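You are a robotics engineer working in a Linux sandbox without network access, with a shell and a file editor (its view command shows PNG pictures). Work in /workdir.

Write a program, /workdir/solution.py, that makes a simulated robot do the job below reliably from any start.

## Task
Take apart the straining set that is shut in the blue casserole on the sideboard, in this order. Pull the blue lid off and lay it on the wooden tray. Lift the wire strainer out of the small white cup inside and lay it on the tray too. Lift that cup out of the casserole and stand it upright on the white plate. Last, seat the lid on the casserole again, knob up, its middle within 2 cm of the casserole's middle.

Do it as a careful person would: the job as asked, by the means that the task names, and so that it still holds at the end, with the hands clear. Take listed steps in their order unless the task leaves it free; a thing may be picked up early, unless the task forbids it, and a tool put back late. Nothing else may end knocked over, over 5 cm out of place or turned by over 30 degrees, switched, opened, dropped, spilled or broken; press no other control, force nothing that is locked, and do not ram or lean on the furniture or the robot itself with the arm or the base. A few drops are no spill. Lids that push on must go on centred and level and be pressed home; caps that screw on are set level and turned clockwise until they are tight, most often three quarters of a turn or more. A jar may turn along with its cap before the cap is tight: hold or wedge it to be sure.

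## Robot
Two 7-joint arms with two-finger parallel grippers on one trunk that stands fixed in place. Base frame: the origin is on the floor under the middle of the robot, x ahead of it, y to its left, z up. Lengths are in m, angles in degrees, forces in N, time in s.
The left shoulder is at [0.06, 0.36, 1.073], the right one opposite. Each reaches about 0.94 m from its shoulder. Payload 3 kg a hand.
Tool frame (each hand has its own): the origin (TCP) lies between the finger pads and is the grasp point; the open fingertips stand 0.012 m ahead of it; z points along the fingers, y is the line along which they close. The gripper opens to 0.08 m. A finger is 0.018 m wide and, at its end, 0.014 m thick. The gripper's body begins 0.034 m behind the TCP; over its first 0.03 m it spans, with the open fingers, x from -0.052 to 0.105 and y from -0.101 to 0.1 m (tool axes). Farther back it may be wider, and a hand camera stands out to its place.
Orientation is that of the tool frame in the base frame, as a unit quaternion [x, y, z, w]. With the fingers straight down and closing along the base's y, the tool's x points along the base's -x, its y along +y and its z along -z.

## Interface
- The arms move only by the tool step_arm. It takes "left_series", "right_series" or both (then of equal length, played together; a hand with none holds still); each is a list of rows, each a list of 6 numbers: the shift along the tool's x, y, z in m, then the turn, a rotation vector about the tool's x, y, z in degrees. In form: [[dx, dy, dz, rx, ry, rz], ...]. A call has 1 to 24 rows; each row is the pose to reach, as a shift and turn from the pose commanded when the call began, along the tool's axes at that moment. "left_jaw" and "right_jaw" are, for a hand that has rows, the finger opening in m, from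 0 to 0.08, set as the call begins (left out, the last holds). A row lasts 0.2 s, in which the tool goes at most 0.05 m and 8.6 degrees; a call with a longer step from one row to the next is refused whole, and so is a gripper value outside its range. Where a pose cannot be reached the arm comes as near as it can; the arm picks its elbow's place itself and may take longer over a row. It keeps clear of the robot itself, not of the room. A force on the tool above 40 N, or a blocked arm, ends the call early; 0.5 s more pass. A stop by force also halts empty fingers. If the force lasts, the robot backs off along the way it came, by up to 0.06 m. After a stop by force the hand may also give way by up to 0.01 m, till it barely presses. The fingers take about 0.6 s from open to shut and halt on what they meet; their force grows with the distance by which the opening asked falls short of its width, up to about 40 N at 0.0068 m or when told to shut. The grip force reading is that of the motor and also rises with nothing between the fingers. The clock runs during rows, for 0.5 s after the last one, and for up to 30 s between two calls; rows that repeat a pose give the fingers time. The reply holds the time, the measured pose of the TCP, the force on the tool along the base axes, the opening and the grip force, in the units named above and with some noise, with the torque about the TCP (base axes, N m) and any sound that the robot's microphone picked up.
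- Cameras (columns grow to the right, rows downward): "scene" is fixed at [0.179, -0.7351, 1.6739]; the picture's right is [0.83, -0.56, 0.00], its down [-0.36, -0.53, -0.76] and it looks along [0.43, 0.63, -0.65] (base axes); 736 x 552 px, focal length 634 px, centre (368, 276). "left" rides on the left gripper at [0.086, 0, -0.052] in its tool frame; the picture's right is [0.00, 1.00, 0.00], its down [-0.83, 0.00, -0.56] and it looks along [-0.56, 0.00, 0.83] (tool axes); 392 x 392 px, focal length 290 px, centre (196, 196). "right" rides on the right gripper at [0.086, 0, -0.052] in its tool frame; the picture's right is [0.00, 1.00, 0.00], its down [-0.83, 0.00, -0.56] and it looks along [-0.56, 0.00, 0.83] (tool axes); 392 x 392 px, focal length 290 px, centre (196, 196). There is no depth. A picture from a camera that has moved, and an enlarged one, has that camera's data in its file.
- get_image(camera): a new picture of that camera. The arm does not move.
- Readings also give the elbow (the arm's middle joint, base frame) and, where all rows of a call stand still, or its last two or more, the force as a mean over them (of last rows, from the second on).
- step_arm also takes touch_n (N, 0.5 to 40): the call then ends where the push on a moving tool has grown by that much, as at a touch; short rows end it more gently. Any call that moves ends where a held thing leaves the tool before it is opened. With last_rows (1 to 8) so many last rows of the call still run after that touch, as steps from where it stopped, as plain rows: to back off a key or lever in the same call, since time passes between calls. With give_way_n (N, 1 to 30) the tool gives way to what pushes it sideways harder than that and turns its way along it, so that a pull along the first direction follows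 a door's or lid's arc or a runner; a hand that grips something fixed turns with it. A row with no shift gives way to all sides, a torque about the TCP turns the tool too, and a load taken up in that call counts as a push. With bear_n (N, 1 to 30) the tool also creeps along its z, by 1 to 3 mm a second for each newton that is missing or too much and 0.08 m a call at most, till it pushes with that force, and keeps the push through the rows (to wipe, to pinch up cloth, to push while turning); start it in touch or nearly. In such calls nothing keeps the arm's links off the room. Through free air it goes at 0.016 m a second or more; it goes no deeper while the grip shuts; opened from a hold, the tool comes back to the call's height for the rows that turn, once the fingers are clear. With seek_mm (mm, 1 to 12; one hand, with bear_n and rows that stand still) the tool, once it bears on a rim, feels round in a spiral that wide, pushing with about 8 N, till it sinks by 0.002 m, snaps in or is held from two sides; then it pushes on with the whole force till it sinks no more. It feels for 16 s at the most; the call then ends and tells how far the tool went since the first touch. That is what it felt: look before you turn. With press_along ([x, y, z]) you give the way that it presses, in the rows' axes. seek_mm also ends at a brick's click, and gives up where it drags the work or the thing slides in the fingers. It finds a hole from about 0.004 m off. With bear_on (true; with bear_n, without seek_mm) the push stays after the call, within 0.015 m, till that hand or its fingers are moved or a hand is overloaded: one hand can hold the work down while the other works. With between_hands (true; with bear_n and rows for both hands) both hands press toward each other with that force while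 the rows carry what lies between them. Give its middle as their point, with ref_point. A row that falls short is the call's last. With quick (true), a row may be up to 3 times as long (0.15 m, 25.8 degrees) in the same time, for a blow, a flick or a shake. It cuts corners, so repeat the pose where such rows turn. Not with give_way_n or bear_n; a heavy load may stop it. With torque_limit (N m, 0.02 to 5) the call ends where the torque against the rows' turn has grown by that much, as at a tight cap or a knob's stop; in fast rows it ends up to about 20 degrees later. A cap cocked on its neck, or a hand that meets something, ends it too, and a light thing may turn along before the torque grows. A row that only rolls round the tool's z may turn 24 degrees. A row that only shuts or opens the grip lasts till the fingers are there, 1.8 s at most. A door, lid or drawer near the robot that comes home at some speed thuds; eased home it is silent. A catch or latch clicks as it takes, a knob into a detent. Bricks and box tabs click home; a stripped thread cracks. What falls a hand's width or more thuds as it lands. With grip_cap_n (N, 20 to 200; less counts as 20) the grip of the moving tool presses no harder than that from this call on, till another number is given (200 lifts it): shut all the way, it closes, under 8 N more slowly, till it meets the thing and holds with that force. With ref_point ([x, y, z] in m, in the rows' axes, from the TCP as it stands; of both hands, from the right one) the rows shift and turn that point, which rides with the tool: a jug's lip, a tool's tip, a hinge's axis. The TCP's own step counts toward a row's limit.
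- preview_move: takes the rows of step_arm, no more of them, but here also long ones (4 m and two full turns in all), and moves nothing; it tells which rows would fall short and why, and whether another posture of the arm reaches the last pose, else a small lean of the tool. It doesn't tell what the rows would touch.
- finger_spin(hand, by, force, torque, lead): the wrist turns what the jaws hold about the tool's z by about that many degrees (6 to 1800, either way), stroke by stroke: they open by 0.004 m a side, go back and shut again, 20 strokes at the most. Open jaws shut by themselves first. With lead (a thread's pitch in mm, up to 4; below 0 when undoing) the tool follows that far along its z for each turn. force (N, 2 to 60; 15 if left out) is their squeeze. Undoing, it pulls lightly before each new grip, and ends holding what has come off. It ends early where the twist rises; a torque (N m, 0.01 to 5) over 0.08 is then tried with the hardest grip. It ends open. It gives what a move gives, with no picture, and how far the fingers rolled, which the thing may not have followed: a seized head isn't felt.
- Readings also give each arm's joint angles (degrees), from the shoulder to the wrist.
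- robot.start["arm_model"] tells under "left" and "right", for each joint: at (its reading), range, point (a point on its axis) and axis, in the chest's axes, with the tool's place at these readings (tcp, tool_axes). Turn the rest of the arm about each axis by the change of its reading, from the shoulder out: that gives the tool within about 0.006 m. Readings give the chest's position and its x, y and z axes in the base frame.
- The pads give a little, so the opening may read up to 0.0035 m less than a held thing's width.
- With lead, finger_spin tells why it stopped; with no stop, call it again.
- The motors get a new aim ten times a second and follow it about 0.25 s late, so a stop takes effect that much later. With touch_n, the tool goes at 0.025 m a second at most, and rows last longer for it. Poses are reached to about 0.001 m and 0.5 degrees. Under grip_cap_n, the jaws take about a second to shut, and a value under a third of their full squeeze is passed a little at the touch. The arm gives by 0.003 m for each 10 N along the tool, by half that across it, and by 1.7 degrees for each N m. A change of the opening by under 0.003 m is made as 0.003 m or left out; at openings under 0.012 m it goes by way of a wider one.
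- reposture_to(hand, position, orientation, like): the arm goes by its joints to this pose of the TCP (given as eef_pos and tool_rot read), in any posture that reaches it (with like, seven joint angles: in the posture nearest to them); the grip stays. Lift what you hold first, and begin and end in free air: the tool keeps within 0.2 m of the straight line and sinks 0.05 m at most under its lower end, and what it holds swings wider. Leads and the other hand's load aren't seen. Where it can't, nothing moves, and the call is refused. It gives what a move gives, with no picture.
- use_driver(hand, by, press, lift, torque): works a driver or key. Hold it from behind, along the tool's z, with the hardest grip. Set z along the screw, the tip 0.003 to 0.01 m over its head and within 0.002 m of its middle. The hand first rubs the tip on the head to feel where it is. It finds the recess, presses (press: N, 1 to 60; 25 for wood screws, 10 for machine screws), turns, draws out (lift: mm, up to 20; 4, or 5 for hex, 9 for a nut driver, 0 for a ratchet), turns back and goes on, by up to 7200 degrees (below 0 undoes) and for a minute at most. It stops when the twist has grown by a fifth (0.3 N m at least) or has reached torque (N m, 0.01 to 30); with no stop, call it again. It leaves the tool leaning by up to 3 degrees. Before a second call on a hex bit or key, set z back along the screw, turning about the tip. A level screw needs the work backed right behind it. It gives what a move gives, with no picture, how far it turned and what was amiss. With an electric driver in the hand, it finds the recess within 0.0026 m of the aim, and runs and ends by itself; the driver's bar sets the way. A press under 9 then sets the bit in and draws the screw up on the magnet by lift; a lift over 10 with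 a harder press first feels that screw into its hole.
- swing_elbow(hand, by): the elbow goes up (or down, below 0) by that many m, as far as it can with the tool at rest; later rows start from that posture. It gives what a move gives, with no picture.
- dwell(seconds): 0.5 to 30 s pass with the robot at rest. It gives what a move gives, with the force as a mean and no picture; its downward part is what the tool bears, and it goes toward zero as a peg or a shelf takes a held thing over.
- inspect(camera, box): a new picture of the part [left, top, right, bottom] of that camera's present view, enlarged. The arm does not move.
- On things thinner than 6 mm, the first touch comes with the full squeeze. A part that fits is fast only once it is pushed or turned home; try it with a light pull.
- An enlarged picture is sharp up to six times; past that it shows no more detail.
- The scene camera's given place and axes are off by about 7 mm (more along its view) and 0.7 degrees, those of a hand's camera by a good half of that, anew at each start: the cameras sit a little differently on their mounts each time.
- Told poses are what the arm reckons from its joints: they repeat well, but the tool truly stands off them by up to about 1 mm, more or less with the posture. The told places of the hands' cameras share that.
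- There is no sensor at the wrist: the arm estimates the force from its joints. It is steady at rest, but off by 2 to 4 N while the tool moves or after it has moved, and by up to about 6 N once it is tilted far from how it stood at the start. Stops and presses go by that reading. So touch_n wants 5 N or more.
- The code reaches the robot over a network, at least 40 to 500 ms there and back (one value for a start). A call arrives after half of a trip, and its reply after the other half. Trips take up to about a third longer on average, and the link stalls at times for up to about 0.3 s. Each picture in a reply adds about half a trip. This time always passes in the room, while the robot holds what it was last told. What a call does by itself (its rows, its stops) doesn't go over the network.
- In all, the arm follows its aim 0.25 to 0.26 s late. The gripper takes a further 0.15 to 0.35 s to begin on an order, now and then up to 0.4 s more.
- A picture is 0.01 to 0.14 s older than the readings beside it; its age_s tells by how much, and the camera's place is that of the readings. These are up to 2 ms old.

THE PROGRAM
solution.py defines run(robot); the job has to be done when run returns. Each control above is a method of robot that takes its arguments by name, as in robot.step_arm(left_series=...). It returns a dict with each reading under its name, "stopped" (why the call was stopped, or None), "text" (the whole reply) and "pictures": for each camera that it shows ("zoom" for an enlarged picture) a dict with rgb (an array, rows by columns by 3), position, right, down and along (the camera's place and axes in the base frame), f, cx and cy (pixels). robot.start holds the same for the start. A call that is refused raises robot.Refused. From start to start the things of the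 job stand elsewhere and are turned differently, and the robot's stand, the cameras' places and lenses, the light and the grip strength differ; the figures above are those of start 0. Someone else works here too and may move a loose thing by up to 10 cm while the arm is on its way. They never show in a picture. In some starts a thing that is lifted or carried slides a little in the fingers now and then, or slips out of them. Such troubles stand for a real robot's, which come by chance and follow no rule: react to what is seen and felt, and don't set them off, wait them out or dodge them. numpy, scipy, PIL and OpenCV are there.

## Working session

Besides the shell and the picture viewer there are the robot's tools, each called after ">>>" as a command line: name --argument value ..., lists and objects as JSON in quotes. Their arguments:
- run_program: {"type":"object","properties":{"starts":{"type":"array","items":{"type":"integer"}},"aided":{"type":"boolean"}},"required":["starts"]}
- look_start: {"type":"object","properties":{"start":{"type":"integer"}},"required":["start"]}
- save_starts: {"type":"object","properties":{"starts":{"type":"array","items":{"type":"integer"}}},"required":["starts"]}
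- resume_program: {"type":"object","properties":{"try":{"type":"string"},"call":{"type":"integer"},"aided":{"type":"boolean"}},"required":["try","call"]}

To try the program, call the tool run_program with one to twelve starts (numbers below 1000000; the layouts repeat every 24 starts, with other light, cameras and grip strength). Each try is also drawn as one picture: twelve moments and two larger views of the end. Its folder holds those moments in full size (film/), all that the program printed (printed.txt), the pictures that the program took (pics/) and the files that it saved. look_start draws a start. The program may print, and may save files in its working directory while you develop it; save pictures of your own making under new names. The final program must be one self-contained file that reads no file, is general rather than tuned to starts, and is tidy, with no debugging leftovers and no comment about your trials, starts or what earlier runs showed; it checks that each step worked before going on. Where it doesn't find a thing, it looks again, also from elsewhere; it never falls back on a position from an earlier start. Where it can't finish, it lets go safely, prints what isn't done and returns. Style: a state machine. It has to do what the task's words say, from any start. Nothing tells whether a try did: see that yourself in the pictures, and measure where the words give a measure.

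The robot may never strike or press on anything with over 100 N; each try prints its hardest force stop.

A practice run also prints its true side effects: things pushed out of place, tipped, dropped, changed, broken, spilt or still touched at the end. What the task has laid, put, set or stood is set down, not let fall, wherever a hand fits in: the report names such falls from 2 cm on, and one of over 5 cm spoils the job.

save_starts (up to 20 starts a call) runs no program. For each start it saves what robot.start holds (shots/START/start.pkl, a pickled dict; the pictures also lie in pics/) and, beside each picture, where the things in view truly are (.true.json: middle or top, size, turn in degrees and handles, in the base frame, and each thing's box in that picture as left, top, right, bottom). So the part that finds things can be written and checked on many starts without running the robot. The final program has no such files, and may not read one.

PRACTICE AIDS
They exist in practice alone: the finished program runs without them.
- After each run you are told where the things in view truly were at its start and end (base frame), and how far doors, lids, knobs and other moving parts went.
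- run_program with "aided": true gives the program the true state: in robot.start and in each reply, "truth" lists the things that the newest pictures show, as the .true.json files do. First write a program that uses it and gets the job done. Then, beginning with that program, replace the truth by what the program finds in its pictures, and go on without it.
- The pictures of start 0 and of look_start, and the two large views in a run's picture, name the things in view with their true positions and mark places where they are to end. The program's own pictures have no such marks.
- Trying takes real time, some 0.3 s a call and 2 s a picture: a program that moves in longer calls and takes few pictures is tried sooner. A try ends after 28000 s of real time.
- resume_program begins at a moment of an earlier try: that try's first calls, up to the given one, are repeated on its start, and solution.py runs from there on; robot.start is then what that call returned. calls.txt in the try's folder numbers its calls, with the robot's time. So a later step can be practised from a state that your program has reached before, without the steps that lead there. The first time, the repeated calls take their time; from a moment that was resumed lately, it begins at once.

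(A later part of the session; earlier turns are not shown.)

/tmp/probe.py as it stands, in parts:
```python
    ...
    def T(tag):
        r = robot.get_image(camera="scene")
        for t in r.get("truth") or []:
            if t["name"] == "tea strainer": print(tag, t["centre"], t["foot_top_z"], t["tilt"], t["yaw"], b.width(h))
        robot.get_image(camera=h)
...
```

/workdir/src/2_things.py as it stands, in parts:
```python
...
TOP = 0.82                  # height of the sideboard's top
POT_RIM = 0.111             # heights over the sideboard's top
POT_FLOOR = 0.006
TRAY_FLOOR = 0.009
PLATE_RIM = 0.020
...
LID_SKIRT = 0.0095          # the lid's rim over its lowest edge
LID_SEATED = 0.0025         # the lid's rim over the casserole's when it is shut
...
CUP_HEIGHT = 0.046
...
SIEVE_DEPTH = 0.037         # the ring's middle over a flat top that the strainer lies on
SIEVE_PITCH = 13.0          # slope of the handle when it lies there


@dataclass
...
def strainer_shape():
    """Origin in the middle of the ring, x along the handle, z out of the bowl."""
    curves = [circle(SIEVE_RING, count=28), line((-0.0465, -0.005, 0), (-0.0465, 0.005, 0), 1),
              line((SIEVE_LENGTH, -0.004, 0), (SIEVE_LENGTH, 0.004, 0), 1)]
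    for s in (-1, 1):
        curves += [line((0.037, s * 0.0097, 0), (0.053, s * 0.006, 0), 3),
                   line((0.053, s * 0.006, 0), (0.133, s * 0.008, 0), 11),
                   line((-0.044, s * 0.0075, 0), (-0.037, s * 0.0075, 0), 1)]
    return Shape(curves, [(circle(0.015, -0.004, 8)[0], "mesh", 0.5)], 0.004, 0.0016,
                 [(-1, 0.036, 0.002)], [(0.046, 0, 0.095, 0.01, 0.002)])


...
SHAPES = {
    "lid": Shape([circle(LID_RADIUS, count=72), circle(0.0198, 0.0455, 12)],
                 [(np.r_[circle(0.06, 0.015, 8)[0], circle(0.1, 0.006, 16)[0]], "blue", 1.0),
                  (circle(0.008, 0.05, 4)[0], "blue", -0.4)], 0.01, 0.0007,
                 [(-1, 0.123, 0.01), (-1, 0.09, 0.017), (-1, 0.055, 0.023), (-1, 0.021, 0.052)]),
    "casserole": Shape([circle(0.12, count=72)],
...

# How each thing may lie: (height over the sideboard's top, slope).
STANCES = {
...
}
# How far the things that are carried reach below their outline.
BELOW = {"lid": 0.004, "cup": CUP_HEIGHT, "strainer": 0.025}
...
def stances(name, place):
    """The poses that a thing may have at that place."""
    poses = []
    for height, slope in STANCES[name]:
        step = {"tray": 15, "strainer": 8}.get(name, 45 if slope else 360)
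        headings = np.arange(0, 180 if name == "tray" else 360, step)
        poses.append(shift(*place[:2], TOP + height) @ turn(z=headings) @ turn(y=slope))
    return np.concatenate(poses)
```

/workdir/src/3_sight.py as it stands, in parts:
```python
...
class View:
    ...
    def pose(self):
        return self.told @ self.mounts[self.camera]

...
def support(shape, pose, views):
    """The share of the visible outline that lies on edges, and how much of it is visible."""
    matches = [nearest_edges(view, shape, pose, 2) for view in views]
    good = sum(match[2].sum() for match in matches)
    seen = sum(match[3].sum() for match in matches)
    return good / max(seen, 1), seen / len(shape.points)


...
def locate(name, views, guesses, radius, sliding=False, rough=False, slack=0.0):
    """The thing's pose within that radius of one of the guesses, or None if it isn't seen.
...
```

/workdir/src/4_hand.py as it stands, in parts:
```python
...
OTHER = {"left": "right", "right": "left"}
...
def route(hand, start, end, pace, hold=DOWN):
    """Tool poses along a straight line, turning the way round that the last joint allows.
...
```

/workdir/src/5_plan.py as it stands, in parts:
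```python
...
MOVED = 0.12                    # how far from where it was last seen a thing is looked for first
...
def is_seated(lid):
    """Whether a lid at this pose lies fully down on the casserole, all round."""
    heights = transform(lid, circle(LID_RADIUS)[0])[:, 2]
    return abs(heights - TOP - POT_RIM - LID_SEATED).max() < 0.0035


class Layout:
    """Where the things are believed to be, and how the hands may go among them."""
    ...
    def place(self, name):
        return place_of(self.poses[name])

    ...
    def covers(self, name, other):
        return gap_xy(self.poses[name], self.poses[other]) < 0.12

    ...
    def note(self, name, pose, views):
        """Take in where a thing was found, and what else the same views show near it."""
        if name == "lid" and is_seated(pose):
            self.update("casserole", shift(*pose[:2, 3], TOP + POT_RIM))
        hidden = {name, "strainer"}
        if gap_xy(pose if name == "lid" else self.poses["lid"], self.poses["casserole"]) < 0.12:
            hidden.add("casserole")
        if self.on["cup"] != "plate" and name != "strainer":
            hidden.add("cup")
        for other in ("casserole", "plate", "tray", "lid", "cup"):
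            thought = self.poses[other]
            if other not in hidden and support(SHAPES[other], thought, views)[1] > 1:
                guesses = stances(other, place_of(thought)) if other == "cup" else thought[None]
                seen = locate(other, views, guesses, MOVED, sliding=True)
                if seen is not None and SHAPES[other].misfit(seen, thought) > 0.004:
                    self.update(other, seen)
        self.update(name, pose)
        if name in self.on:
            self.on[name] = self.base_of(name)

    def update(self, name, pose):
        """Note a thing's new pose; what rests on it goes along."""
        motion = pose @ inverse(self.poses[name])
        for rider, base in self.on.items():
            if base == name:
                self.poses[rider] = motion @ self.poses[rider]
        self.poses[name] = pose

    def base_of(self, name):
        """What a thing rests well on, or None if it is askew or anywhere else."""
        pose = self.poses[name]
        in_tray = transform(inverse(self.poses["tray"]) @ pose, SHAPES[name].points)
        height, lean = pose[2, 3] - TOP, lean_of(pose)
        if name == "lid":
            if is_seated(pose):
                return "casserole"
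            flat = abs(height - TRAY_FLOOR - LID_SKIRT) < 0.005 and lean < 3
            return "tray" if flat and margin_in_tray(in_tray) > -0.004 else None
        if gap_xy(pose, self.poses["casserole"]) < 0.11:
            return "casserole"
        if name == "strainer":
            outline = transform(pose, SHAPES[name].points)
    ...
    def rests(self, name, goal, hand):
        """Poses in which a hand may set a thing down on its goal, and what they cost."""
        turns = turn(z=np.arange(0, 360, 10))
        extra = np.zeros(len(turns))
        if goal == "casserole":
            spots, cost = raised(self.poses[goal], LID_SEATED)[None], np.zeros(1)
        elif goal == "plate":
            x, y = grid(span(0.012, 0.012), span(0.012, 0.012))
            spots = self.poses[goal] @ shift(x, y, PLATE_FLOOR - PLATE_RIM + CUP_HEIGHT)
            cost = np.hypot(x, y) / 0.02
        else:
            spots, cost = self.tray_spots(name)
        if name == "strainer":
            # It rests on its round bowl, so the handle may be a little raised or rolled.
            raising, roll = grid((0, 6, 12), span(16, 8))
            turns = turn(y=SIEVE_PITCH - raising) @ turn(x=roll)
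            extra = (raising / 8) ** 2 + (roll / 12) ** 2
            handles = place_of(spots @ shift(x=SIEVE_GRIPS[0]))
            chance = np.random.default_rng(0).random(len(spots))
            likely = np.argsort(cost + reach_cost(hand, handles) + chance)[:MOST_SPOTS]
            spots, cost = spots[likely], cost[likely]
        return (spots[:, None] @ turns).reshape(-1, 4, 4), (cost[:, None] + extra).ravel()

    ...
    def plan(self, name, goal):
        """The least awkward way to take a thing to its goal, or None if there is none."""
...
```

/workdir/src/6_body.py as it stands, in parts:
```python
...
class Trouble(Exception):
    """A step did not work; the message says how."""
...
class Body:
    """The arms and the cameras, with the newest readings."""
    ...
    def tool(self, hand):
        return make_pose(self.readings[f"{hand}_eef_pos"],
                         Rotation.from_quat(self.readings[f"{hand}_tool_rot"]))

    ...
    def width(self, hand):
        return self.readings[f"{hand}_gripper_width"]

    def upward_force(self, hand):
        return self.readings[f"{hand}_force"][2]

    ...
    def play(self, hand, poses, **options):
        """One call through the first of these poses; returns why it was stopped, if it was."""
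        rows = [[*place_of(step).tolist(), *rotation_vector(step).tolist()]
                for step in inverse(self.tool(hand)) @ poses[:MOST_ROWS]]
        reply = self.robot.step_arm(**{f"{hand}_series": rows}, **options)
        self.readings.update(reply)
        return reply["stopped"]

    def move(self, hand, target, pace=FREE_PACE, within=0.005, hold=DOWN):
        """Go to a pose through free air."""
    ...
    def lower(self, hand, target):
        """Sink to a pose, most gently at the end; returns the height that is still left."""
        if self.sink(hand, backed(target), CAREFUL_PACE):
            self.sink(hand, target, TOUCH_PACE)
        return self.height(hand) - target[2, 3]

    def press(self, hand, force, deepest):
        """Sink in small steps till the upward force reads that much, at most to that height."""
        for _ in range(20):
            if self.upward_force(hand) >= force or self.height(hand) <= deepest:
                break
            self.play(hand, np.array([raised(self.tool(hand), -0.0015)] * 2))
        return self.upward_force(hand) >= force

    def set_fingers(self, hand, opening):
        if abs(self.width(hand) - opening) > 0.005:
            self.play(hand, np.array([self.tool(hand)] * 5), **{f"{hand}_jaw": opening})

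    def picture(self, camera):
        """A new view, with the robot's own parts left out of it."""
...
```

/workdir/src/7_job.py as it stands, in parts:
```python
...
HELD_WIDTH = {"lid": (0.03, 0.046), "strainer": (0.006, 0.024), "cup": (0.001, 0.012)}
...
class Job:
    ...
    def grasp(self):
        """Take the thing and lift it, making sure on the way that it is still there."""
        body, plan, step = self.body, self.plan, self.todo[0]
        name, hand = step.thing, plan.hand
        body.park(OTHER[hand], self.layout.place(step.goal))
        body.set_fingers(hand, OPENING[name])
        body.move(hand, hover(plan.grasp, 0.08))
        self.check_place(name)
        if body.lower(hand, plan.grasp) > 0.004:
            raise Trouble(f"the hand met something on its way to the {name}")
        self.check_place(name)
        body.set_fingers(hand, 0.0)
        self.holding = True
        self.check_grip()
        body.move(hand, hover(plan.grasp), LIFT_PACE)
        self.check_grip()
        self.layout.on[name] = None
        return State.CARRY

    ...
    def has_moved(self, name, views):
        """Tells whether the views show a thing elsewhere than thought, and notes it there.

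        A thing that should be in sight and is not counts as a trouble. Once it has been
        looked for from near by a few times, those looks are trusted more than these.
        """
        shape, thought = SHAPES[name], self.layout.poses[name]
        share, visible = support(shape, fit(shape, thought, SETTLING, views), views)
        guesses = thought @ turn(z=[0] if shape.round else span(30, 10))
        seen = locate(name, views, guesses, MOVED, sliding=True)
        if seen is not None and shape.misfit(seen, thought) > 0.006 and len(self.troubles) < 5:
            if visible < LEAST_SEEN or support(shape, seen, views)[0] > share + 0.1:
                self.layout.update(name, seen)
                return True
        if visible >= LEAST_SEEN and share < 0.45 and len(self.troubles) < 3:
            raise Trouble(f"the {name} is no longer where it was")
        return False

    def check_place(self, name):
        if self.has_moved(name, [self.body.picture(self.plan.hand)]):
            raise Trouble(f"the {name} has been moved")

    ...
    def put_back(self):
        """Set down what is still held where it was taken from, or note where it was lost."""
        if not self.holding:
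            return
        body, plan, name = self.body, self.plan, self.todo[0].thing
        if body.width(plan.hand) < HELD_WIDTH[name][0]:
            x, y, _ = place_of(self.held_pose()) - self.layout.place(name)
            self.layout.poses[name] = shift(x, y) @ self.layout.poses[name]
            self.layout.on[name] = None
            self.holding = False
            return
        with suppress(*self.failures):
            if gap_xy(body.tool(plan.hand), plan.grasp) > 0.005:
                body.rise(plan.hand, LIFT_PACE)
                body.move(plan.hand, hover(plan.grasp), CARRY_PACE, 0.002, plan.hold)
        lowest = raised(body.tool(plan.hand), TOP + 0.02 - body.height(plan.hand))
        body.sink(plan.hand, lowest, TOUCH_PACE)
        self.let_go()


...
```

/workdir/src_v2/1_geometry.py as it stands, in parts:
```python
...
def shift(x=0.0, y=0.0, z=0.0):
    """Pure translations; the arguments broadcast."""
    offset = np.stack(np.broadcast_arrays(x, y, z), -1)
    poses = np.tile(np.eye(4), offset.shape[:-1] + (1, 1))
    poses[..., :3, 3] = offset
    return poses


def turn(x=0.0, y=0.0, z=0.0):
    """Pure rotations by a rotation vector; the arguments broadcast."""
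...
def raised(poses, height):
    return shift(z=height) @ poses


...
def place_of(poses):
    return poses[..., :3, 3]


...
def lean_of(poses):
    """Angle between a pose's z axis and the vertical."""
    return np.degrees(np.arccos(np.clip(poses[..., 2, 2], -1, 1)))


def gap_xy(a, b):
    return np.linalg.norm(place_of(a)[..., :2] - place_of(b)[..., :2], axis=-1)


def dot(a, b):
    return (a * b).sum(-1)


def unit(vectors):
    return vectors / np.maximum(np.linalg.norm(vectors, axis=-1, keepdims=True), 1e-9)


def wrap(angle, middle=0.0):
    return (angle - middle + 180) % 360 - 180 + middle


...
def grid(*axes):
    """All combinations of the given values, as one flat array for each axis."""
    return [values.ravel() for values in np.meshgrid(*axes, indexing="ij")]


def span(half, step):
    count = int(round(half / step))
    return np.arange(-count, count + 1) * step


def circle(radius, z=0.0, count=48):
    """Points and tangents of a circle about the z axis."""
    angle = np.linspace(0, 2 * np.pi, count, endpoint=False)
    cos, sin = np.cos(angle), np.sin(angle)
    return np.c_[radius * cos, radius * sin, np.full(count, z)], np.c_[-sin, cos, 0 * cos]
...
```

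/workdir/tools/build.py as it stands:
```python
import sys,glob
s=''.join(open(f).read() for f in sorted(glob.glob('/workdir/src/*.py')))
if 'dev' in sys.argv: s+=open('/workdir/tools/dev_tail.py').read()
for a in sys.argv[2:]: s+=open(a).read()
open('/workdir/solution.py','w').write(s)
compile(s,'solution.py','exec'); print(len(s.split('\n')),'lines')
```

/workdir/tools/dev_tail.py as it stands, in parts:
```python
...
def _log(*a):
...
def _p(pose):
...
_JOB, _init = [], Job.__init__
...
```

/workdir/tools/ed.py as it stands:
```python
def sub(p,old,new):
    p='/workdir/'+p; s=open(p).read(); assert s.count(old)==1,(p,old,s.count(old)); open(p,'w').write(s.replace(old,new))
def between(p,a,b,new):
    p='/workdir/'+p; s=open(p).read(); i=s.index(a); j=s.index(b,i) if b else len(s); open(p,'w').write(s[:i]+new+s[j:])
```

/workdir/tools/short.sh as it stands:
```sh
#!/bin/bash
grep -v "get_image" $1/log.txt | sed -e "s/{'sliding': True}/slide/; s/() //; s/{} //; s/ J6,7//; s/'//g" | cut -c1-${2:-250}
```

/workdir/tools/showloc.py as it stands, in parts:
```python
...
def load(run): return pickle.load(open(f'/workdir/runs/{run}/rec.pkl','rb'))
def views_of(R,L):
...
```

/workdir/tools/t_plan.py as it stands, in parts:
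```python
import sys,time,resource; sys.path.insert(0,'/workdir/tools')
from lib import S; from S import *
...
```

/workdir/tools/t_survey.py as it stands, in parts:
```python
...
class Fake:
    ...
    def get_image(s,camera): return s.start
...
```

```bash
cd /workdir && for s in 1 3; do grep -B4 -A1 "left the tool\|held thing" runs/007_start$s/log.txt | grep "rows\|text" | sed "s/'//g" | cut -c1-190 | tail -4; done
python3 - <<'E'
import sys; sys.path.insert(0,'/workdir/tools')
from ed import *
p='src/2_things.py'
between(p,"# How each thing may lie","# How far the things",'''# How each thing may lie: (height over the sideboard's top, slope, roll).
STANCES = {
    "lid": [(POT_RIM + LID_SEATED, 0, 0), (TRAY_FLOOR + LID_SKIRT, 0, 0),
            (0.04, 10, 0), (0.075, 20, 0), (POT_RIM, 12, 0)],
    "casserole": [(POT_RIM, 0, 0)],
    "plate": [(PLATE_RIM, 0, 0)],
    "cup": [(POT_FLOOR + CUP_HEIGHT, 0, 0)],
    "tray": [(0, 0, 0)],
    "strainer": [(0.085, 21, 0), (0.07, 12, 0), (0.055, 0, 0), (TRAY_FLOOR + 0.002, 0, 180)]
    + [(TRAY_FLOOR + SIEVE_DEPTH, SIEVE_PITCH, roll) for roll in (0, -SIEVE_SIDE, SIEVE_SIDE)],
}
''')
sub(p,'''when it lies there
''','''when it lies there
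SIEVE_SIDE = 77.0           # its roll when it lies on its side
''')
sub(p,"for height, slope in STANCES[name]:","for height, slope, roll in STANCES[name]:")
sub(p,'''        poses.append(shift(*place[:2], TOP + height) @ turn(z=headings) @ turn(y=slope))
''','''        poses.append(shift(*place[:2], TOP + height) @ turn(z=headings) @ turn(y=slope)
                     @ turn(x=roll))
''')
sub(p,'circle(0.015, -0.004, 8)[0], "mesh"','circle(0.013, -0.012, 8)[0], "mesh"')
p='src/5_plan.py'
sub(p,"raising, roll = grid((0, 6, 12), span(16, 8))","raising, roll = grid((0, 6, 12), span(12, 4))")
sub(p,"extra = (raising / 8) ** 2 + (roll / 12) ** 2","extra = (raising / 8) ** 2 + (roll / 4) ** 2")
E
python3 tools/t_plan.py strainer | sed 's/z \[.*x / /' | cut -c1-175
cat > tools/t_relocate.py <<'E'
"""t_relocate.py name run... : redo the full-freedom locates of a thing"""
import sys,time; sys.path.insert(0,'/workdir/tools')
from showloc import *
TN={"lid":"casserole lid","strainer":"tea strainer","cup":"ramekin"}
name=sys.argv[1]
for run in sys.argv[2:]:
    R=load(run); n=0
    for L in R['locates']:
        if L['name']==name and not L['k'] and L['radius']==MOVED and n<2:
            V=views_of(R,L); t0=time.time(); n+=1
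            p=locate(name,V,stances(name,place_of(L['guesses'][0])),MOVED); T=L['truth'].get(TN[name])
            if p is None: print(run,L['views'][0],'MISS'); continue
            e=Rotation.from_matrix(p[:3,:3]).as_euler('ZYX',degrees=True)
            print(run,L['views'][0],place_of(p).round(4),e.round(0),'sup %.2f'%support(SHAPES[name],p,V)[0],'true yaw',wrap(T['yaw']+180),'tilt',T['tilt'],'%.1fs'%(time.time()-t0))
E
python3 tools/t_relocate.py strainer 008_start{4,6,7,8}
```

```text
  #215 t441.9 right rows 22 {touch_n: 7.0} pos [0.6677, -0.658, 0.8977] F [2.3, -1.4, -1.1] T [0.08, 0.13, -0.12] w 0.0756 g 0 J6,7 [49.0, -3.5] 
  #216 t445.4 right rows 10 {touch_n: 7.0} pos [0.6675, -0.6585, 0.8789] F [0.5, -1.1, -1.2] T [0.13, 0.03, -0.12] w 0.0756 g 0 J6,7 [47.8, -4.1] 
  #217 t447.7 right rows 5 {right_jaw: 0.0} pos [0.6678, -0.6579, 0.878] F [1.9, -0.9, -0.3] T [-0.39, 0.16, -0.29] w 0.0409 g 37 J6,7 [47.8, -3.8] 
  #218 t449.8 right rows 13 {} pos [0.6683, -0.6583, 0.9467] F [1.5, -1.4, -2.3] T [-0.09, 0.22, -0.01] w 0.0234 g 0 J6,7 [55.0, -3.7] STOP row 7 (right hand): the held thing left the tool; 
  #231 t430.8 right rows 22 {touch_n: 7.0} pos [0.7427, -0.6059, 0.8979] F [-1.2, 0.2, -1.1] T [-0.09, -0.24, 0.05] w 0.0765 g 0 J6,7 [57.7, 8.3] 
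  #232 t433.6 right rows 11 {touch_n: 7.0} pos [0.7427, -0.6057, 0.8774] F [0.3, 0.9, 0.0] T [-0.02, -0.09, 0.12] w 0.0765 g 0 J6,7 [55.8, 9.0] 
  #233 t435.7 right rows 5 {right_jaw: 0.0} pos [0.7427, -0.6057, 0.8775] F [-0.1, 0.4, -0.2] T [-0.02, -0.15, 0.08] w 0.0405 g 39 J6,7 [55.8, 9.0] 
  #234 t437.3 right rows 13 {} pos [0.7424, -0.606, 0.9361] F [0.3, -1.3, 0.1] T [0.25, -0.03, 0.1] w 0.0000 g 25 J6,7 [61.3, 8.5] STOP row 6 (right hand): the held thing left the tool; the 
 0 strainer right 3.1 [ln 16 tw  -85 sp  65 b  9 f  7 rm  36] [ln 19 tw  -42 sp  30 b  7 f  9 rm 136] path sp  19 s 0.058  -1.0 rest [ 7. -4.] 1.1s
 1 strainer right 3.0 [ln 16 tw  -70 sp 105 b  9 f  7 rm  46] [ln 22 tw -135 sp  72 b 13 f 10 rm  10] path sp  54 s 0.058  -1.0 rest [ 7. -0.] 0.8s
 2 strainer right 3.0 [ln 16 tw  -68 sp  55 b  9 f  7 rm  47] [ln 19 tw -108 sp  93 b 14 f 12 rm  -2] path sp  50 s 0.058  -1.0 rest [ 7. -4.] 0.5s
 3 strainer right 3.0 [ln 16 tw  -64 sp  74 b  9 f  7 rm  23] [ln 19 tw -153 sp  62 b 14 f 12 rm  19] path sp  45 s 0.058  -1.0 rest [ 7. -4.] 0.6s
 4 strainer right 2.4 [ln 20 tw  -52 sp  44 b 13 f  8 rm 110] [ln 24 tw  -69 sp  82 b 17 f  3 rm  22] path sp  48 s 0.058  -1.0 rest [13.  0.] 0.6s
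 5 strainer right 3.1 [ln 16 tw  -90 sp 109 b  9 f  7 rm 120] [ln 19 tw   82 sp  41 b 13 f  8 rm  57] path sp  35 s 0.058  -1.0 rest [ 7. -4.] 1.9s
 6 strainer right 3.0 [ln 16 tw  -63 sp  88 b  9 f  7 rm 127] [ln 19 tw  -47 sp  32 b  7 f  8 rm 134] path sp  65 s 0.058  -1.0 rest [ 7. -4.] 1.1s
 7 strainer right 2.4 [ln 20 tw  -70 sp 114 b 13 f  8 rm  43] [ln 26 tw  -67 sp  98 b 13 f  9 rm  54] path sp 122 s 0.058  -1.0 rest [7. 0.] 0.7s
 8 strainer right 2.3 [ln 20 tw  -55 sp 114 b 13 f  8 rm  85] [ln 26 tw  -74 sp  68 b 19 f  9 rm  43] path sp 101 s 0.058  -1.0 rest [7. 0.] 0.7s
 9 strainer right 2.3 [ln 20 tw  -63 sp 106 b 13 f  8 rm  26] [ln 26 tw  -37 sp  58 b 19 f  8 rm  51] path sp  83 s 0.058  -1.0 rest [ 7. -0.] 0.6s
10 strainer right 3.0 [ln 16 tw  -62 sp  96 b  9 f  7 rm  18] [ln 20 tw  -70 sp  75 b 17 f  5 rm  88] path sp 111 s 0.058  -1.0 rest [13. -0.] 0.6s
11 strainer right 3.0 [ln 16 tw  -65 sp  86 b  9 f  7 rm  23] [ln 19 tw  -67 sp  52 b  7 f  9 rm 178] path sp  88 s 0.058  -1.0 rest [ 7. -4.] 0.8s
12 strainer right 3.0 [ln 16 tw  -59 sp  82 b  9 f  7 rm  38] [ln 22 tw -149 sp  95 b 14 f 10 rm  15] path sp  87 s 0.058  -1.0 rest [7. 0.] 1.0s
13 strainer right 2.3 [ln 20 tw  -69 sp 102 b 13 f  8 rm  34] [ln 26 tw  -72 sp  80 b 19 f  9 rm  25] path sp 108 s 0.058  -1.0 rest [7. 0.] 0.7s
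14 strainer right 2.3 [ln 20 tw  -60 sp  62 b 13 f  8 rm  24] [ln 26 tw   12 sp  30 b 19 f  9 rm  11] path sp  27 s 0.058  -1.0 rest [ 7. -0.] 0.6s
15 strainer right 3.0 [ln 16 tw  -57 sp  92 b  9 f  7 rm  47] [ln 19 tw -152 sp  89 b 12 f 12 rm   6] path sp  83 s 0.058  -1.0 rest [ 7. -4.] 1.1s
16 strainer right 2.5 [ln 26 tw  -57 sp 116 b 14 f  6 rm  65] [ln 28 tw    2 sp  33 b 14 f  8 rm  -0] path sp  55 s 0.058  -1.0 rest [7. 0.] 0.7s
17 strainer right 3.0 [ln 16 tw  -60 sp  90 b  9 f  7 rm 118] [ln 22 tw   54 sp  21 b 12 f 10 rm  89] path sp  39 s 0.058  -1.0 rest [7. 0.] 0.7s
18 strainer right 3.0 [ln 16 tw  -60 sp  99 b  9 f  7 rm  68] [ln 22 tw -173 sp  49 b 14 f 10 rm  16] path sp  38 s 0.058  -1.0 rest [7. 0.] 0.9s
19 strainer right 3.1 [ln 16 tw  -91 sp 107 b  9 f  7 rm  40] [ln 19 tw  -36 sp  76 b 13 f 12 rm 145] path sp  68 s 0.058  -1.0 rest [ 7. -4.] 1.4s
20 strainer right 5.7 [ln 13 tw  -86 sp  80 b  5 f  6 rm  92] [ln 19 tw   48 sp  39 b  5 f  7 rm  97] path sp  52 s 0.058  -1.0 rest [ 1. -8.] 3.6s
21 strainer right 3.1 [ln 16 tw  -87 sp 112 b  9 f  7 rm 132] [ln 19 tw   92 sp  31 b 13 f  8 rm  64] path sp  30 s 0.058  -1.0 rest [ 7. -4.] 1.8s
22 strainer right 2.3 [ln 20 tw  -66 sp 104 b 13 f  8 rm  87] [ln 26 tw  -41 sp  82 b 19 f  9 rm  42] path sp  88 s 0.058  -1.0 rest [7. 0.] 0.6s
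23 strainer right 3.0 [ln 16 tw  -60 sp  90 b  9 f  7 rm  93] [ln 19 tw  -14 sp  16 b 12 f 12 rm 122] path sp  47 s 0.058  -1.0 rest [ 7. -4.] 1.1s
244.884 MB
008_start4 30 [0.6151 0.     0.902 ] [90. 20. -6.] sup 0.76 true yaw 90.0 tilt 8 3.3s
008_start4 41 [ 0.5156 -0.411   0.8609] [60. 13. -4.] sup 0.92 true yaw 59.0 tilt 3 3.3s
008_start6 30 [ 0.5154 -0.192   0.9064] [91. 21. -6.] sup 0.75 true yaw 90.0 tilt 8 3.3s
008_start6 41 [ 0.5199 -0.4341  0.8656] [ 19.  15. -11.] sup 0.76 true yaw 19.0 tilt 3 3.2s
008_start7 30 [ 0.6277 -0.2613  0.907 ] [90. 22. -9.] sup 0.76 true yaw 90.0 tilt 8 3.3s
008_start7 41 [ 0.5708 -0.5854  0.8611] [ 14.  12. -11.] sup 0.72 true yaw 14.0 tilt 3 3.2s
008_start8 30 [ 0.5657 -0.0672  0.9048] [90. 21. -1.] sup 0.74 true yaw 90.0 tilt 8 3.3s
008_start8 41 [ 0.424  -0.4872  0.861 ] [ 30.  12. -80.] sup 0.82 true yaw 45.0 tilt 77 3.3s
```

```bash
cd /workdir && python3 - <<'E'
import sys; sys.path.insert(0,'/workdir/tools')
from ed import *
p='src/7_job.py'
sub(p,'''        self.check_place(name)
        if body.lower''','''        self.check_place(name, [hand])
        if body.lower''')
sub(p,'''        self.check_place(name)
        body.set_fingers(hand, 0.0)''','''        # By now the lid is too near for the hand's own camera.
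        self.check_place(name, ["scene", OTHER[hand]] if name == "lid" else [hand])
        body.set_fingers(hand, 0.0)''')
sub(p,'''    def check_place(self, name):
        if self.has_moved(name, [self.body.picture(self.plan.hand)]):''','''    def check_place(self, name, cameras):
        if self.has_moved(name, [self.body.picture(camera) for camera in cameras]):''')
sub(p,"share < 0.45 and","share < 0.4 and")
sub(p,'''        if body.width(plan.hand) < HELD_WIDTH[name][0]:''','''        body.settle()
        if body.width(plan.hand) < HELD_WIDTH[name][0]:''')
sub('src/6_body.py','''    def set_fingers(''','''    def settle(self):
        """Let the arms and the fingers come to rest, and read them anew."""
        self.readings.update(self.robot.dwell(seconds=0.6))

    def set_fingers(''')
sub('src/2_things.py','''"cup": [(POT_FLOOR + CUP_HEIGHT, 0, 0)],''','''"cup": [(POT_FLOOR + CUP_HEIGHT, 0, 0), (0.058, 12, 0)],''')
E
grep -h "w 0.00" runs/008_start*/log.txt | grep -o "w 0.00[0-9]* g [0-9]*" | sort | uniq -c | sort -k3 | sed -n '1p;$p'
bash tools/short.sh runs/008_start6 170 | awk '/== CARRY seat the lid/{f=1} /== CHECK seat/{f=0} f' | grep "rows\|==" 
cat > /tmp/probe.py <<'E'
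def run(robot):
    b = Body(robot); h = "right"
    def T(tag):
        r = robot.get_image(camera="scene")
        for t in r.get("truth") or []:
            if t["name"] == "casserole lid": print(tag, "lid", t["centre"], "tilt", t["tilt"], end=" ")
            if t["name"] == "casserole": print("pot", t["centre"][:2], end=" ")
        print("tcp", b.readings["right_eef_pos"], "F", b.readings["right_force"], "T", b.readings["right_ft_torque"])
    top = b.tool(h); T("start")
    for d in ((0.003, 0), (0, 0.005), (-0.007, 0), (0, -0.010)):
        b.move(h, shift(*d) @ top, 0.01, 0.001)
        hang = b.upward_force(h)
        rel = raised(shift(*d) @ top, 0.9735 - top[2, 3])
        short = b.lower(h, rel); T("low %s" % (d,))
        b.press(h, hang + 24.5, rel[2, 3] - 0.008); T("   press")
        b.move(h, shift(*d) @ top, 0.01, 0.001)
E
python3 tools/build.py x /tmp/probe.py
```

```text
      2 w 0.0054 g 45
      1 w 0.0061 g 45
== CARRY seat the lid on the casserole t=284
  #162 t288.1 right rows 18 pos [0.5585, -0.1507, 1.0031] F [2.8, -0.2, -12.7] T [0.06, 0.27, -0.11] w 0.0403 g 43 [51.7, 4.7] 
  #163 t288.9 right rows 1 pos [0.5594, -0.1513, 1.0045] F [3.1, -1.3, -13.7] T [0.14, 0.28, -0.11] w 0.0403 g 44 [51.9, 4.8] 
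== SET_DOWN seat the lid on the casserole t=289
  #167 t291.0 right rows 3 {touch_n: 7.0} pos [0.5593, -0.1511, 0.9939] F [1.1, 0.3, -10.6] T [-0.04, 0.02, -0.07] w 0.0403 g 44 [50.5, 5.9] 
  #168 t293.9 right rows 11 {touch_n: 7.0} pos [0.5598, -0.1504, 0.9738] F [1.5, -0.6, -10.8] T [0.1, 0.13, -0.03] w 0.0403 g 44 [48.0, 8.4] 
  #172 t295.8 right rows 2 pos [0.5602, -0.1506, 0.9725] F [0.7, 0.3, -10.7] T [0.09, 0.08, -0.07] w 0.0403 g 44 [47.8, 8.2] 
  #173 t296.8 right rows 2 pos [0.5601, -0.1505, 0.9724] F [-1.6, -0.2, -7.0] T [0.37, 0.1, 0.07] w 0.0403 g 43 [47.7, 8.2] 
  #174 t297.9 right rows 2 pos [0.5601, -0.1506, 0.9723] F [-1.4, 0.0, -3.1] T [-0.25, -0.25, -0.36] w 0.0403 g 43 [47.7, 8.3] 
  #175 t298.9 right rows 2 pos [0.5601, -0.1506, 0.9723] F [-1.7, -0.4, 0.5] T [-0.19, -0.26, -0.34] w 0.0403 g 44 [47.7, 8.3] 
  #176 t299.9 right rows 2 pos [0.5601, -0.1506, 0.9722] F [-2.3, -1.4, 4.2] T [0.48, 0.11, 0.1] w 0.0403 g 43 [47.8, 8.3] 
  #177 t300.9 right rows 2 pos [0.5601, -0.1506, 0.9722] F [-4.1, -2.0, 8.6] T [0.19, -0.04, -0.01] w 0.0403 g 43 [47.8, 8.4] 
  #178 t301.9 right rows 2 pos [0.5601, -0.1506, 0.9722] F [-4.7, -2.2, 11.3] T [0.15, 0.05, -0.04] w 0.0403 g 44 [47.8, 8.4] 
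  #179 t305.2 right rows 5 {right_jaw: 0.076} pos [0.5594, -0.1512, 0.9723] F [-0.4, 1.8, 0.1] T [-0.08, -0.08, -0.04] w 0.0763 g 0 [47.7, 8.2] 
  #180 t306.4 right rows 3 pos [0.5592, -0.1504, 0.9838] F [0.0, 0.0, -2.9] T [-0.01, -0.07, -0.13] w 0.0763 g 0 [49.2, 7.3] 
  #181 t307.2 right rows 1 pos [0.5593, -0.1513, 0.9916] F [-0.5, 0.8, -2.0] T [-0.13, -0.06, -0.11] w 0.0763 g 0 [50.2, 6.5] 
  #182 t308.0 right rows 1 pos [0.5601, -0.1514, 1.0055] F [0.2, -0.5, -3.2] T [-0.03, -0.03, -0.02] w 0.0763 g 0 [52.1, 5.6] 
1415 lines
```

>>> resume_program --try "008_start6" --call 163 --aided true

```text
start 6: the program ran to its end; ended at 365 s after 75 calls; force stops 1, the hardest at 40 N; side effects: casserole lid is still touched; picture: runs/010_start6/film.png
truly, at the start (base frame, m): casserole lid middle [0.56, -0.151, 0.954], turned -90.0 degrees; wooden tray middle [0.589, -0.597, 0.851], turned -94.0 degrees; white plate middle [0.705, 0.266, 0.83], turned -93.0 degrees; casserole middle [0.56, -0.151, 0.876], turned -90.0 degrees
truly, at the end (base frame, m): casserole lid middle [0.56, -0.162, 0.987], turned -97.0 degrees; wooden tray middle [0.589, -0.597, 0.851], turned -94.0 degrees; tea strainer middle [0.564, -0.42, 0.853], turned -161.0 degrees; ramekin middle [0.702, 0.268, 0.847], turned 68.0 degrees; white plate middle [0.705, 0.266, 0.83], turned -93.0 degrees; casserole middle [0.56, -0.15, 0.876], turned -90.0 degrees
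start lid [0.56, -0.151, 0.987] tilt 0 pot [0.56, -0.151] tcp [0.5594, -0.151, 1.0047] F [3.1, -1.3, -13.7] T [0.14, 0.28, -0.11]
low (0.003, 0) lid [0.563, -0.151, 0.955] tilt 0 pot [0.56, -0.151] tcp [0.5626, -0.1507, 0.9735] F [-0.5, -0.8, -10.9] T [0.19, -0.13, 0.03]
   press lid [0.563, -0.151, 0.954] tilt 0 pot [0.56, -0.151] tcp [0.5629, -0.1509, 0.9722] F [-5.4, -3.0, 14.4] T [-0.03, 0.05, -0.07]
low (0, 0.005) lid [0.559, -0.145, 0.961] tilt 1 pot [0.56, -0.151] tcp [0.5593, -0.1456, 0.9787] F [0.4, -0.9, -9.4] T [0.26, -0.03, -0.08]
   press lid [0.56, -0.146, 0.959] tilt 2 pot [0.56, -0.151] tcp [0.5599, -0.1463, 0.9758] F [-5.1, -5.5, 14.7] T [0.31, 0.18, -0.32]
low (-0.007, 0) lid [0.552, -0.151, 0.961] tilt 0 pot [0.56, -0.151] tcp [0.5525, -0.1508, 0.9784] F [3.2, 0.9, -10.7] T [0.2, 0.16, 0.01]
   press lid [0.553, -0.151, 0.959] tilt 3 pot [0.56, -0.15] tcp [0.5539, -0.1508, 0.976] F [-5.8, -6.2, 28.6] T [1.61, 2.04, 0.52]
low (0, -0.01) lid [0.559, -0.161, 0.962] tilt 1 pot [0.56, -0.15] tcp [0.5594, -0.1605, 0.9792] F [-0.7, 1.2, -11.8] T [-0.03, -0.04, -0.06]
   press lid [0.559, -0.16, 0.96] tilt 2 pot [0.56, -0.15] tcp [0.5592, -0.1594, 0.977] F [-5.0, 1.3, 19.1] T [-1.21, 0.79, 0.07]
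```

```bash
cd /workdir && for s in 5 20; do bash tools/short.sh runs/008_start$s 215 | awk '/== LOOK seat the lid/{n=""} {n=n"\n"$0} /== CHECK seat/{print n; exit}' | grep "LOCATE casserole.*0.12 ->\|LOCATE lid.*0.12 ->\|plan\|HELD\|rows 2 \|right_jaw: 0.0}" | sed 's/score.*true/true/; s/views//' | awk '/rows 2 /{l=$0; next} {print} END{print l}'; done
```

```text
  LOCATE casserole  [88, 89, 90] r 0.12 -> ok [0.6206 0.0309 0.9310 | 0.0 0.0 0.0] true [0.62, 0.03, 0.876] [0.82, 0.931] tilt 0 err 0.6 0.9 0.3s
  LOCATE lid  [91, 92, 93] r 0.12 -> ok [0.9207 -0.2056 0.8383 | 0.1 0.1 0.1] true [0.919, -0.206, 0.859] [0.829, 0.889] tilt 0 err 1.7 0.4 0.4s
  plan right cost 1.5 hold [0.0000 0.0000 0.0400 | 180.0 -35.0 180.0] grasp [0.9207 -0.2057 0.8783 | -5.9 -34.9 -179.9] release [0.6206 0.0309 0.9735 | 150.0 -35.0 180.0] rest [0.6206 0.0309 0.9335 | -30.0 0.0 0.0]
  #229 t401.5 right rows 5 {right_jaw: 0.0} pos [0.9211, -0.2053, 0.8802] F [-2.8, -0.4, 5.5] T [0.1, 0.06, -0.59] w 0.0406 g 30 [29.6, -175.9] 
  HELD lid thought [0.6194 0.0315 0.9648 | -30.1 -0.1 0.4] true [0.622, 0.03, 0.984] [0.951, 1.017] 1 -171.0
  HELD lid thought [0.6207 0.0302 0.9353 | -30.0 0.1 -0.5] true [0.623, 0.029, 0.955] [0.924, 0.985] 0 -171.0
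  #248 t430.2 right rows 2 pos [0.621, 0.0308, 0.9861] F [0.2, 0.9, -0.5] T [-0.32, 0.05, 0.07] w 0.0755 g 0 [111.2, 36.7] 
  LOCATE casserole  [80, 81, 82] r 0.12 -> ok [0.6033 0.1196 0.9310 | 0.0 0.0 0.0] true [0.603, 0.118, 0.876] [0.82, 0.931] tilt 0 err 0.3 1.6 0.3s
  LOCATE lid  [83, 84, 85] r 0.12 -> ok [0.9545 -0.2510 0.8393 | -45.0 0.3 -0.1] true [0.953, -0.253, 0.859] [0.829, 0.889] tilt 0 err 1.5 2.0 0.4s
  plan right cost 3.2 hold [0.0000 0.0000 0.0400 | 180.0 -45.0 180.0] grasp [0.9547 -0.2511 0.8793 | -9.0 -44.7 -179.9] release [0.6033 0.1196 0.9735 | -50.0 -45.0 180.0] rest [0.6033 0.1196 0.9335 | 130.0 0.0 0.0]
  #211 t416.1 right rows 5 {right_jaw: 0.0} pos [0.9546, -0.2508, 0.8806] F [-2.9, 0.2, 3.2] T [0.06, 0.3, 0.45] w 0.0406 g 45 [22.3, -172.1] 
  HELD lid thought [0.6038 0.1200 0.9646 | 129.9 -0.4 -0.1] true [0.604, 0.119, 0.984] [0.953, 1.014] 0 -40.0
  HELD lid thought [0.6031 0.1195 0.9354 | 130.2 -0.3 0.0] true [0.602, 0.119, 0.954] [0.924, 0.985] 0 -40.0
  #227 t439.9 right rows 2 pos [0.6019, 0.1204, 0.9752] F [-4.4, -3.0, 14.2] T [0.59, -0.1, 0.61] w 0.0406 g 45 [73.0, -96.8] 
```

```bash
cd /workdir && python3 - <<'E'
import sys; sys.path.insert(0,'/workdir/tools')
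from ed import *
p='src/5_plan.py'
sub(p,'''        if name == "lid" and is_seated(pose):
            self.update("casserole", shift(*pose[:2, 3], TOP + POT_RIM))
        hidden = {name, "strainer"}
        if gap_xy(pose if name == "lid" else self.poses["lid"], self.poses["casserole"]) < 0.12:
            hidden.add("casserole")
''','''        self.update(name, pose)
        if name == "lid":
            self.infer_casserole()
        hidden = {name, "strainer"}
        if self.covers("lid", "casserole"):
            hidden.add("casserole")
''')
sub(p,'''        self.update(name, pose)
        if name in self.on:
            self.on[name] = self.base_of(name)
''','''        self.poses[name] = pose
        if name in self.on:
            self.on[name] = self.base_of(name)

    def infer_casserole(self):
        """A seated lid is centred on the casserole; one that is askew slopes toward its middle."""
        lid, pot = self.poses["lid"], self.poses["casserole"]
        if is_seated(lid):
            self.update("casserole", shift(*lid[:2, 3], TOP + POT_RIM))
        elif self.covers("lid", "casserole") and lean_of(lid) > 1:
            downhill = unit(lid[:2, 2])
            missing = max(0.006 - dot(pot[:2, 3] - lid[:2, 3], downhill), 0)
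            self.update("casserole", shift(*missing * downhill) @ pot)
        self.poses["lid"] = lid
''')
E
cat > tools/inject_tail.py <<'E'


# ---- practice: make troubles on purpose
_RND = np.random.default_rng(int(_time.time() * 1e3) % 2 ** 31)
_DONE = set()
_move = Body.move
def _slip_move(self, hand, target, *a, **k):
    job = _JOB[0]
    key = ("slip", len(job.todo))
    if job.holding and key not in _DONE and len(job.todo) in SLIP_STEPS and hand == job.plan.hand:
        start = self.tool(hand); lifting = gap_xy(start, target) < 0.01 and target[2, 3] > start[2, 3] + 0.02
        carrying = gap_xy(start, target) > 0.1
        if (SLIP == "lift" and lifting) or (SLIP == "carry" and carrying):
            _DONE.add(key)
            way = route(hand, start, target, 0.005 if lifting else 0.02, *a[2:])
            n = min(len(way) - 1, _RND.integers(7, 16)) if lifting else _RND.integers(len(way))
            _move(self, hand, way[n], *a, **k)
            _log("  INJECT slip at", _p(self.tool(hand)))
            self.play(hand, np.array([self.tool(hand)] * 4), **{f"{hand}_jaw": min(self.width(hand) + 0.01, 0.08)})
            self.play(hand, np.array([self.tool(hand)] * 4), **{f"{hand}_jaw": 0.0})
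            raise Trouble("INJECTED slip")
    return _move(self, hand, target, *a, **k)
Body.move = _slip_move
_plan = Layout.plan
def _wrong_plan(self, name, goal):
    job = _JOB[0]; n = len(job.todo)
    if n in WRONG and ("wrong", n) not in _DONE:
        _DONE.add(("wrong", n))
        what, lo, hi = WRONG[n]; what = {"thing": name, "goal": goal}[what]; before = dict(self.poses)
        for _ in range(6):
            a, r = _RND.uniform(0, 6.28), _RND.uniform(lo, hi)
            self.poses = dict(before)
            self.update(what, shift(r * np.cos(a), r * np.sin(a)) @ self.poses[what])
            plan = _plan(self, name, goal)
            if plan: _log("  INJECT wrong", what, r * np.cos(a), r * np.sin(a)); return plan
        self.poses = before
    return _plan(self, name, goal)
Layout.plan = _wrong_plan
E
echo 'SLIP, SLIP_STEPS, WRONG = "lift", (4, 3, 2), {1: ("goal", 0.005, 0.006)}' > /tmp/mode.py
python3 tools/build.py dev tools/inject_tail.py /tmp/mode.py
```

```text
1547 lines
```

>>> run_program --starts '[9,10,11,12]' --aided true

```text
start 9: the program ran to its end; ended at 314 s after 172 calls; force stops 0; side effects: none; picture: runs/011_start9/film.png
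truly, at the start (base frame, m): casserole lid middle [0.61, -0.141, 0.954], turned -90.0 degrees; wooden tray middle [0.638, -0.591, 0.851], turned -98.0 degrees; white plate middle [0.508, 0.33, 0.83], turned 84.0 degrees; casserole middle [0.61, -0.141, 0.876], turned -90.0 degrees
truly, at the end (base frame, m): casserole lid middle [0.631, -0.648, 0.859], turned -105.0 degrees; wooden tray middle [0.638, -0.591, 0.851], turned -98.0 degrees; tea strainer middle [0.57, -0.122, 0.883], turned -99.0 degrees; ramekin middle [0.565, -0.141, 0.849], turned -90.0 degrees; white plate middle [0.508, 0.33, 0.83], turned 84.0 degrees; casserole middle [0.61, -0.141, 0.876], turned -90.0 degrees
Not done: lay the strainer on the tray; stand the cup on the plate; seat the lid on the casserole. Last trouble: no hand has room or reach to lay the strainer on the tray.
9 troubles

start 10: the program ran to its end; ended at 325 s after 172 calls; force stops 0; side effects: none; picture: runs/011_start10/film.png
truly, at the start (base frame, m): casserole lid middle [0.602, -0.12, 0.954], turned -90.0 degrees; wooden tray middle [0.544, -0.581, 0.851], turned -69.0 degrees; white plate middle [0.452, 0.217, 0.83], turned -112.0 degrees; casserole middle [0.602, -0.12, 0.876], turned -90.0 degrees
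truly, at the end (base frame, m): casserole lid middle [0.53, -0.544, 0.859], turned -97.0 degrees; wooden tray middle [0.544, -0.581, 0.851], turned -69.0 degrees; tea strainer middle [0.561, -0.101, 0.884], turned -97.0 degrees; ramekin middle [0.557, -0.12, 0.849], turned -90.0 degrees; white plate middle [0.452, 0.217, 0.83], turned -112.0 degrees; casserole middle [0.602, -0.12, 0.876], turned -90.0 degrees
Not done: lay the strainer on the tray; stand the cup on the plate; seat the lid on the casserole. Last trouble: no hand has room or reach to lay the strainer on the tray.
9 troubles

start 11: the program ran to its end; ended at 376 s after 179 calls; force stops 0; side effects: tea strainer was dropped, not set down; tea strainer was let fall 13 cm into its place; picture: runs/011_start11/film.png
truly, at the start (base frame, m): casserole lid middle [0.56, -0.183, 0.954], turned -90.0 degrees; wooden tray middle [0.559, -0.748, 0.851], turned 103.0 degrees; white plate middle [0.52, 0.087, 0.83], turned -90.0 degrees; casserole middle [0.56, -0.183, 0.876], turned -90.0 degrees
truly, at the end (base frame, m): casserole lid middle [0.568, -0.786, 0.859], turned 177.0 degrees; wooden tray middle [0.559, -0.748, 0.851], turned 103.0 degrees; tea strainer middle [0.531, -0.163, 0.882], turned -90.0 degrees; ramekin middle [0.52, -0.189, 0.849], turned -87.0 degrees; white plate middle [0.52, 0.087, 0.83], turned -90.0 degrees; casserole middle [0.56, -0.183, 0.876], turned -90.0 degrees
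Not done: lay the strainer on the tray; stand the cup on the plate; seat the lid on the casserole. Last trouble: no hand has room or reach to lay the strainer on the tray.
9 troubles

start 12: the program ran to its end; ended at 417 s after 195 calls; force stops 0; side effects: tea strainer was dropped, not set down; tea strainer was let fall 12 cm into its place; picture: runs/011_start12/film.png
truly, at the start (base frame, m): casserole lid middle [0.51, -0.122, 0.954], turned -90.0 degrees; wooden tray middle [0.526, -0.646, 0.851], turned 74.0 degrees; white plate middle [0.47, 0.148, 0.83], turned -90.0 degrees; casserole middle [0.51, -0.122, 0.876], turned -90.0 degrees
truly, at the end (base frame, m): casserole lid middle [0.515, -0.686, 0.859], turned -120.0 degrees; wooden tray middle [0.526, -0.646, 0.851], turned 74.0 degrees; tea strainer middle [0.489, -0.097, 0.88], turned -102.0 degrees; ramekin middle [0.471, -0.127, 0.849], turned -91.0 degrees; white plate middle [0.47, 0.148, 0.83], turned -90.0 degrees; casserole middle [0.51, -0.122, 0.876], turned -90.0 degrees
Not done: lay the strainer on the tray; stand the cup on the plate; seat the lid on the casserole. Last trouble: no hand has room or reach to lay the strainer on the tray.
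9 troubles
```

```bash
cd /workdir && python3 tools/rep.py 011 | grep -v "no has room" | cut -c1-150; A=""; for s in 9 10 11 12; do l=$(awk '/INJECT slip/{n++} n>=2' runs/011_start$s/log.txt | grep "LOCATE strainer.*ok" | tail -1); echo "$l" | sed 's/.*views//' | cut -c1-150; grep "INJECT slip" runs/011_start$s/log.txt | tail -1;  i=$(echo "$l" | sed 's/.*views \[\([0-9]*\).*/\1/'); A="$A 011_start$s strainer:$i strainer:$((i+1))"; done; python3 tools/showv.py 375 $A
```

```text
011_start9 t=306 MB 295.832 cpu 64.088702146 | low: | held:
     t=50 GRASP lid>tray: 'INJECTED slip')
     t=149 GRASP strainer>tray: 'met something on its way to strainer')
011_start10 t=316 MB 284.916 cpu 65.571964731 | low: | held:
     t=54 GRASP lid>tray: 'INJECTED slip')
011_start11 t=366 MB 280.708 cpu 68.03406401 | low: | held: CAR lid 0,-0,-8 tilt 1 SET lid -0,-1,-8 tilt 0
     t=59 GRASP lid>tray: 'INJECTED slip')
     t=200 GRASP strainer>tray: 'strainer is not in fingers')
011_start12 t=408 MB 299.2 cpu 69.560932407 | low: | held:
     t=58 GRASP lid>tray: 'INJECTED slip')
     t=175 GRASP strainer>tray: 'met something on its way to strainer')
     t=219 GRASP strainer>tray: 'met something on its way to strainer')
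     t=264 GRASP strainer>tray: 'strainer is not in fingers')

  INJECT slip at [0.6099 -0.1418 1.0045 | -156.0 0.2 -180.0]

  INJECT slip at [0.6011 -0.1215 1.0040 | -155.9 0.2 -180.0]

  INJECT slip at [0.5593 -0.1836 1.0045 | -161.8 0.1 179.8]

  INJECT slip at [0.5095 -0.1226 1.0040 | -149.9 -0.4 -179.8]Traceback (most recent call last):
  File "/workdir/tools/showv.py", line 8, in <module>
    name,i=a.split(':'); i=int(i)
                           ~~~^^^
ValueError: invalid literal for int() with base 10: ''
```

```bash
cd /workdir && A=""; for s in 9 10 11 12; do echo "start $s"; grep "LOCATE strainer.*0.12 -> \|LOCATE strainer.*0.12 () {} \|plan.*hold \[0.0[5-9]\|plan.*hold \[0.1\|TROUBLE grasp" runs/011_start$s/log.txt | head -4 | sed 's/.*views//; s/release.*//; s/r 0.12 () {} -> //; s/ err.*//' | cut -c1-170; i=$(grep -m1 "LOCATE strainer" runs/011_start$s/log.txt | sed 's/.*views \[\([0-9]*\).*/\1/'); A="$A 011_start$s strainer:$i strainer:$((i+2))"; done; python3 tools/showv.py 375 $A
```

```text
start 9
!! TROUBLE grasp Trouble('INJECTED slip')
 [39, 40, 41] ok [0.5632 -0.1648 0.9025 | 81.7 24.0 -6.9] score 0.91 sup 0.82 seen 3.00 true [0.57, -0.122, 0.884] [0.845, 0.923] tilt 9
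  plan right cost 14.7 hold [0.0580 0.0000 0.0030 | 173.6 10.2 147.4] grasp [0.5706 -0.1111 0.8816 | -103.5 -13.0 156.5] 
!! TROUBLE grasp Trouble('the hand met something on its way to the strainer')
start 10
!! TROUBLE grasp Trouble('INJECTED slip')
 [39, 40, 41] ok [0.5561 -0.1445 0.9016 | 83.6 23.0 -4.2] score 1.05 sup 0.77 seen 3.00 true [0.561, -0.101, 0.884] [0.845, 0.923] tilt 9
 [44, 45, 46] ok [0.5559 -0.1446 0.9021 | 83.4 23.6 -5.0] score 0.97 sup 0.86 seen 3.00 true [0.561, -0.101, 0.884] [0.845, 0.923] tilt 9
 [49, 50, 51] ok [0.5560 -0.1444 0.9014 | 83.4 23.6 -4.5] score 0.97 sup 0.87 seen 3.00 true [0.561, -0.101, 0.884] [0.845, 0.923] tilt 9
start 11
!! TROUBLE grasp Trouble('INJECTED slip')
 [39, 40, 41] ok [0.5128 -0.2080 0.9048 | 83.1 23.5 -3.9] score 1.10 sup 0.79 seen 3.00 true [0.519, -0.164, 0.884] [0.845, 0.923] tilt 9
 [44, 45, 46] ok [0.5124 -0.2080 0.9052 | 83.4 23.7 -3.1] score 1.08 sup 0.87 seen 3.00 true [0.519, -0.164, 0.884] [0.845, 0.923] tilt 9
  plan right cost 22.8 hold [0.0580 0.0000 0.0030 | 177.6 5.5 155.9] grasp [0.5184 -0.1540 0.8846 | -98.8 -18.1 159.9] 
start 12
!! TROUBLE grasp Trouble('INJECTED slip')
 [39, 40, 41] ok [0.4621 -0.1501 0.9073 | 85.7 24.5 -7.9] score 1.07 sup 0.81 seen 3.00 true [0.467, -0.107, 0.886] [0.848, 0.924] tilt 9
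  plan right cost 6.3 hold [0.0580 0.0000 0.0030 | 171.3 15.8 150.8] grasp [0.4658 -0.0963 0.8859 | -100.4 -7.5 161.7] 
!! TROUBLE grasp Trouble('the hand met something on its way to the strainer')
```

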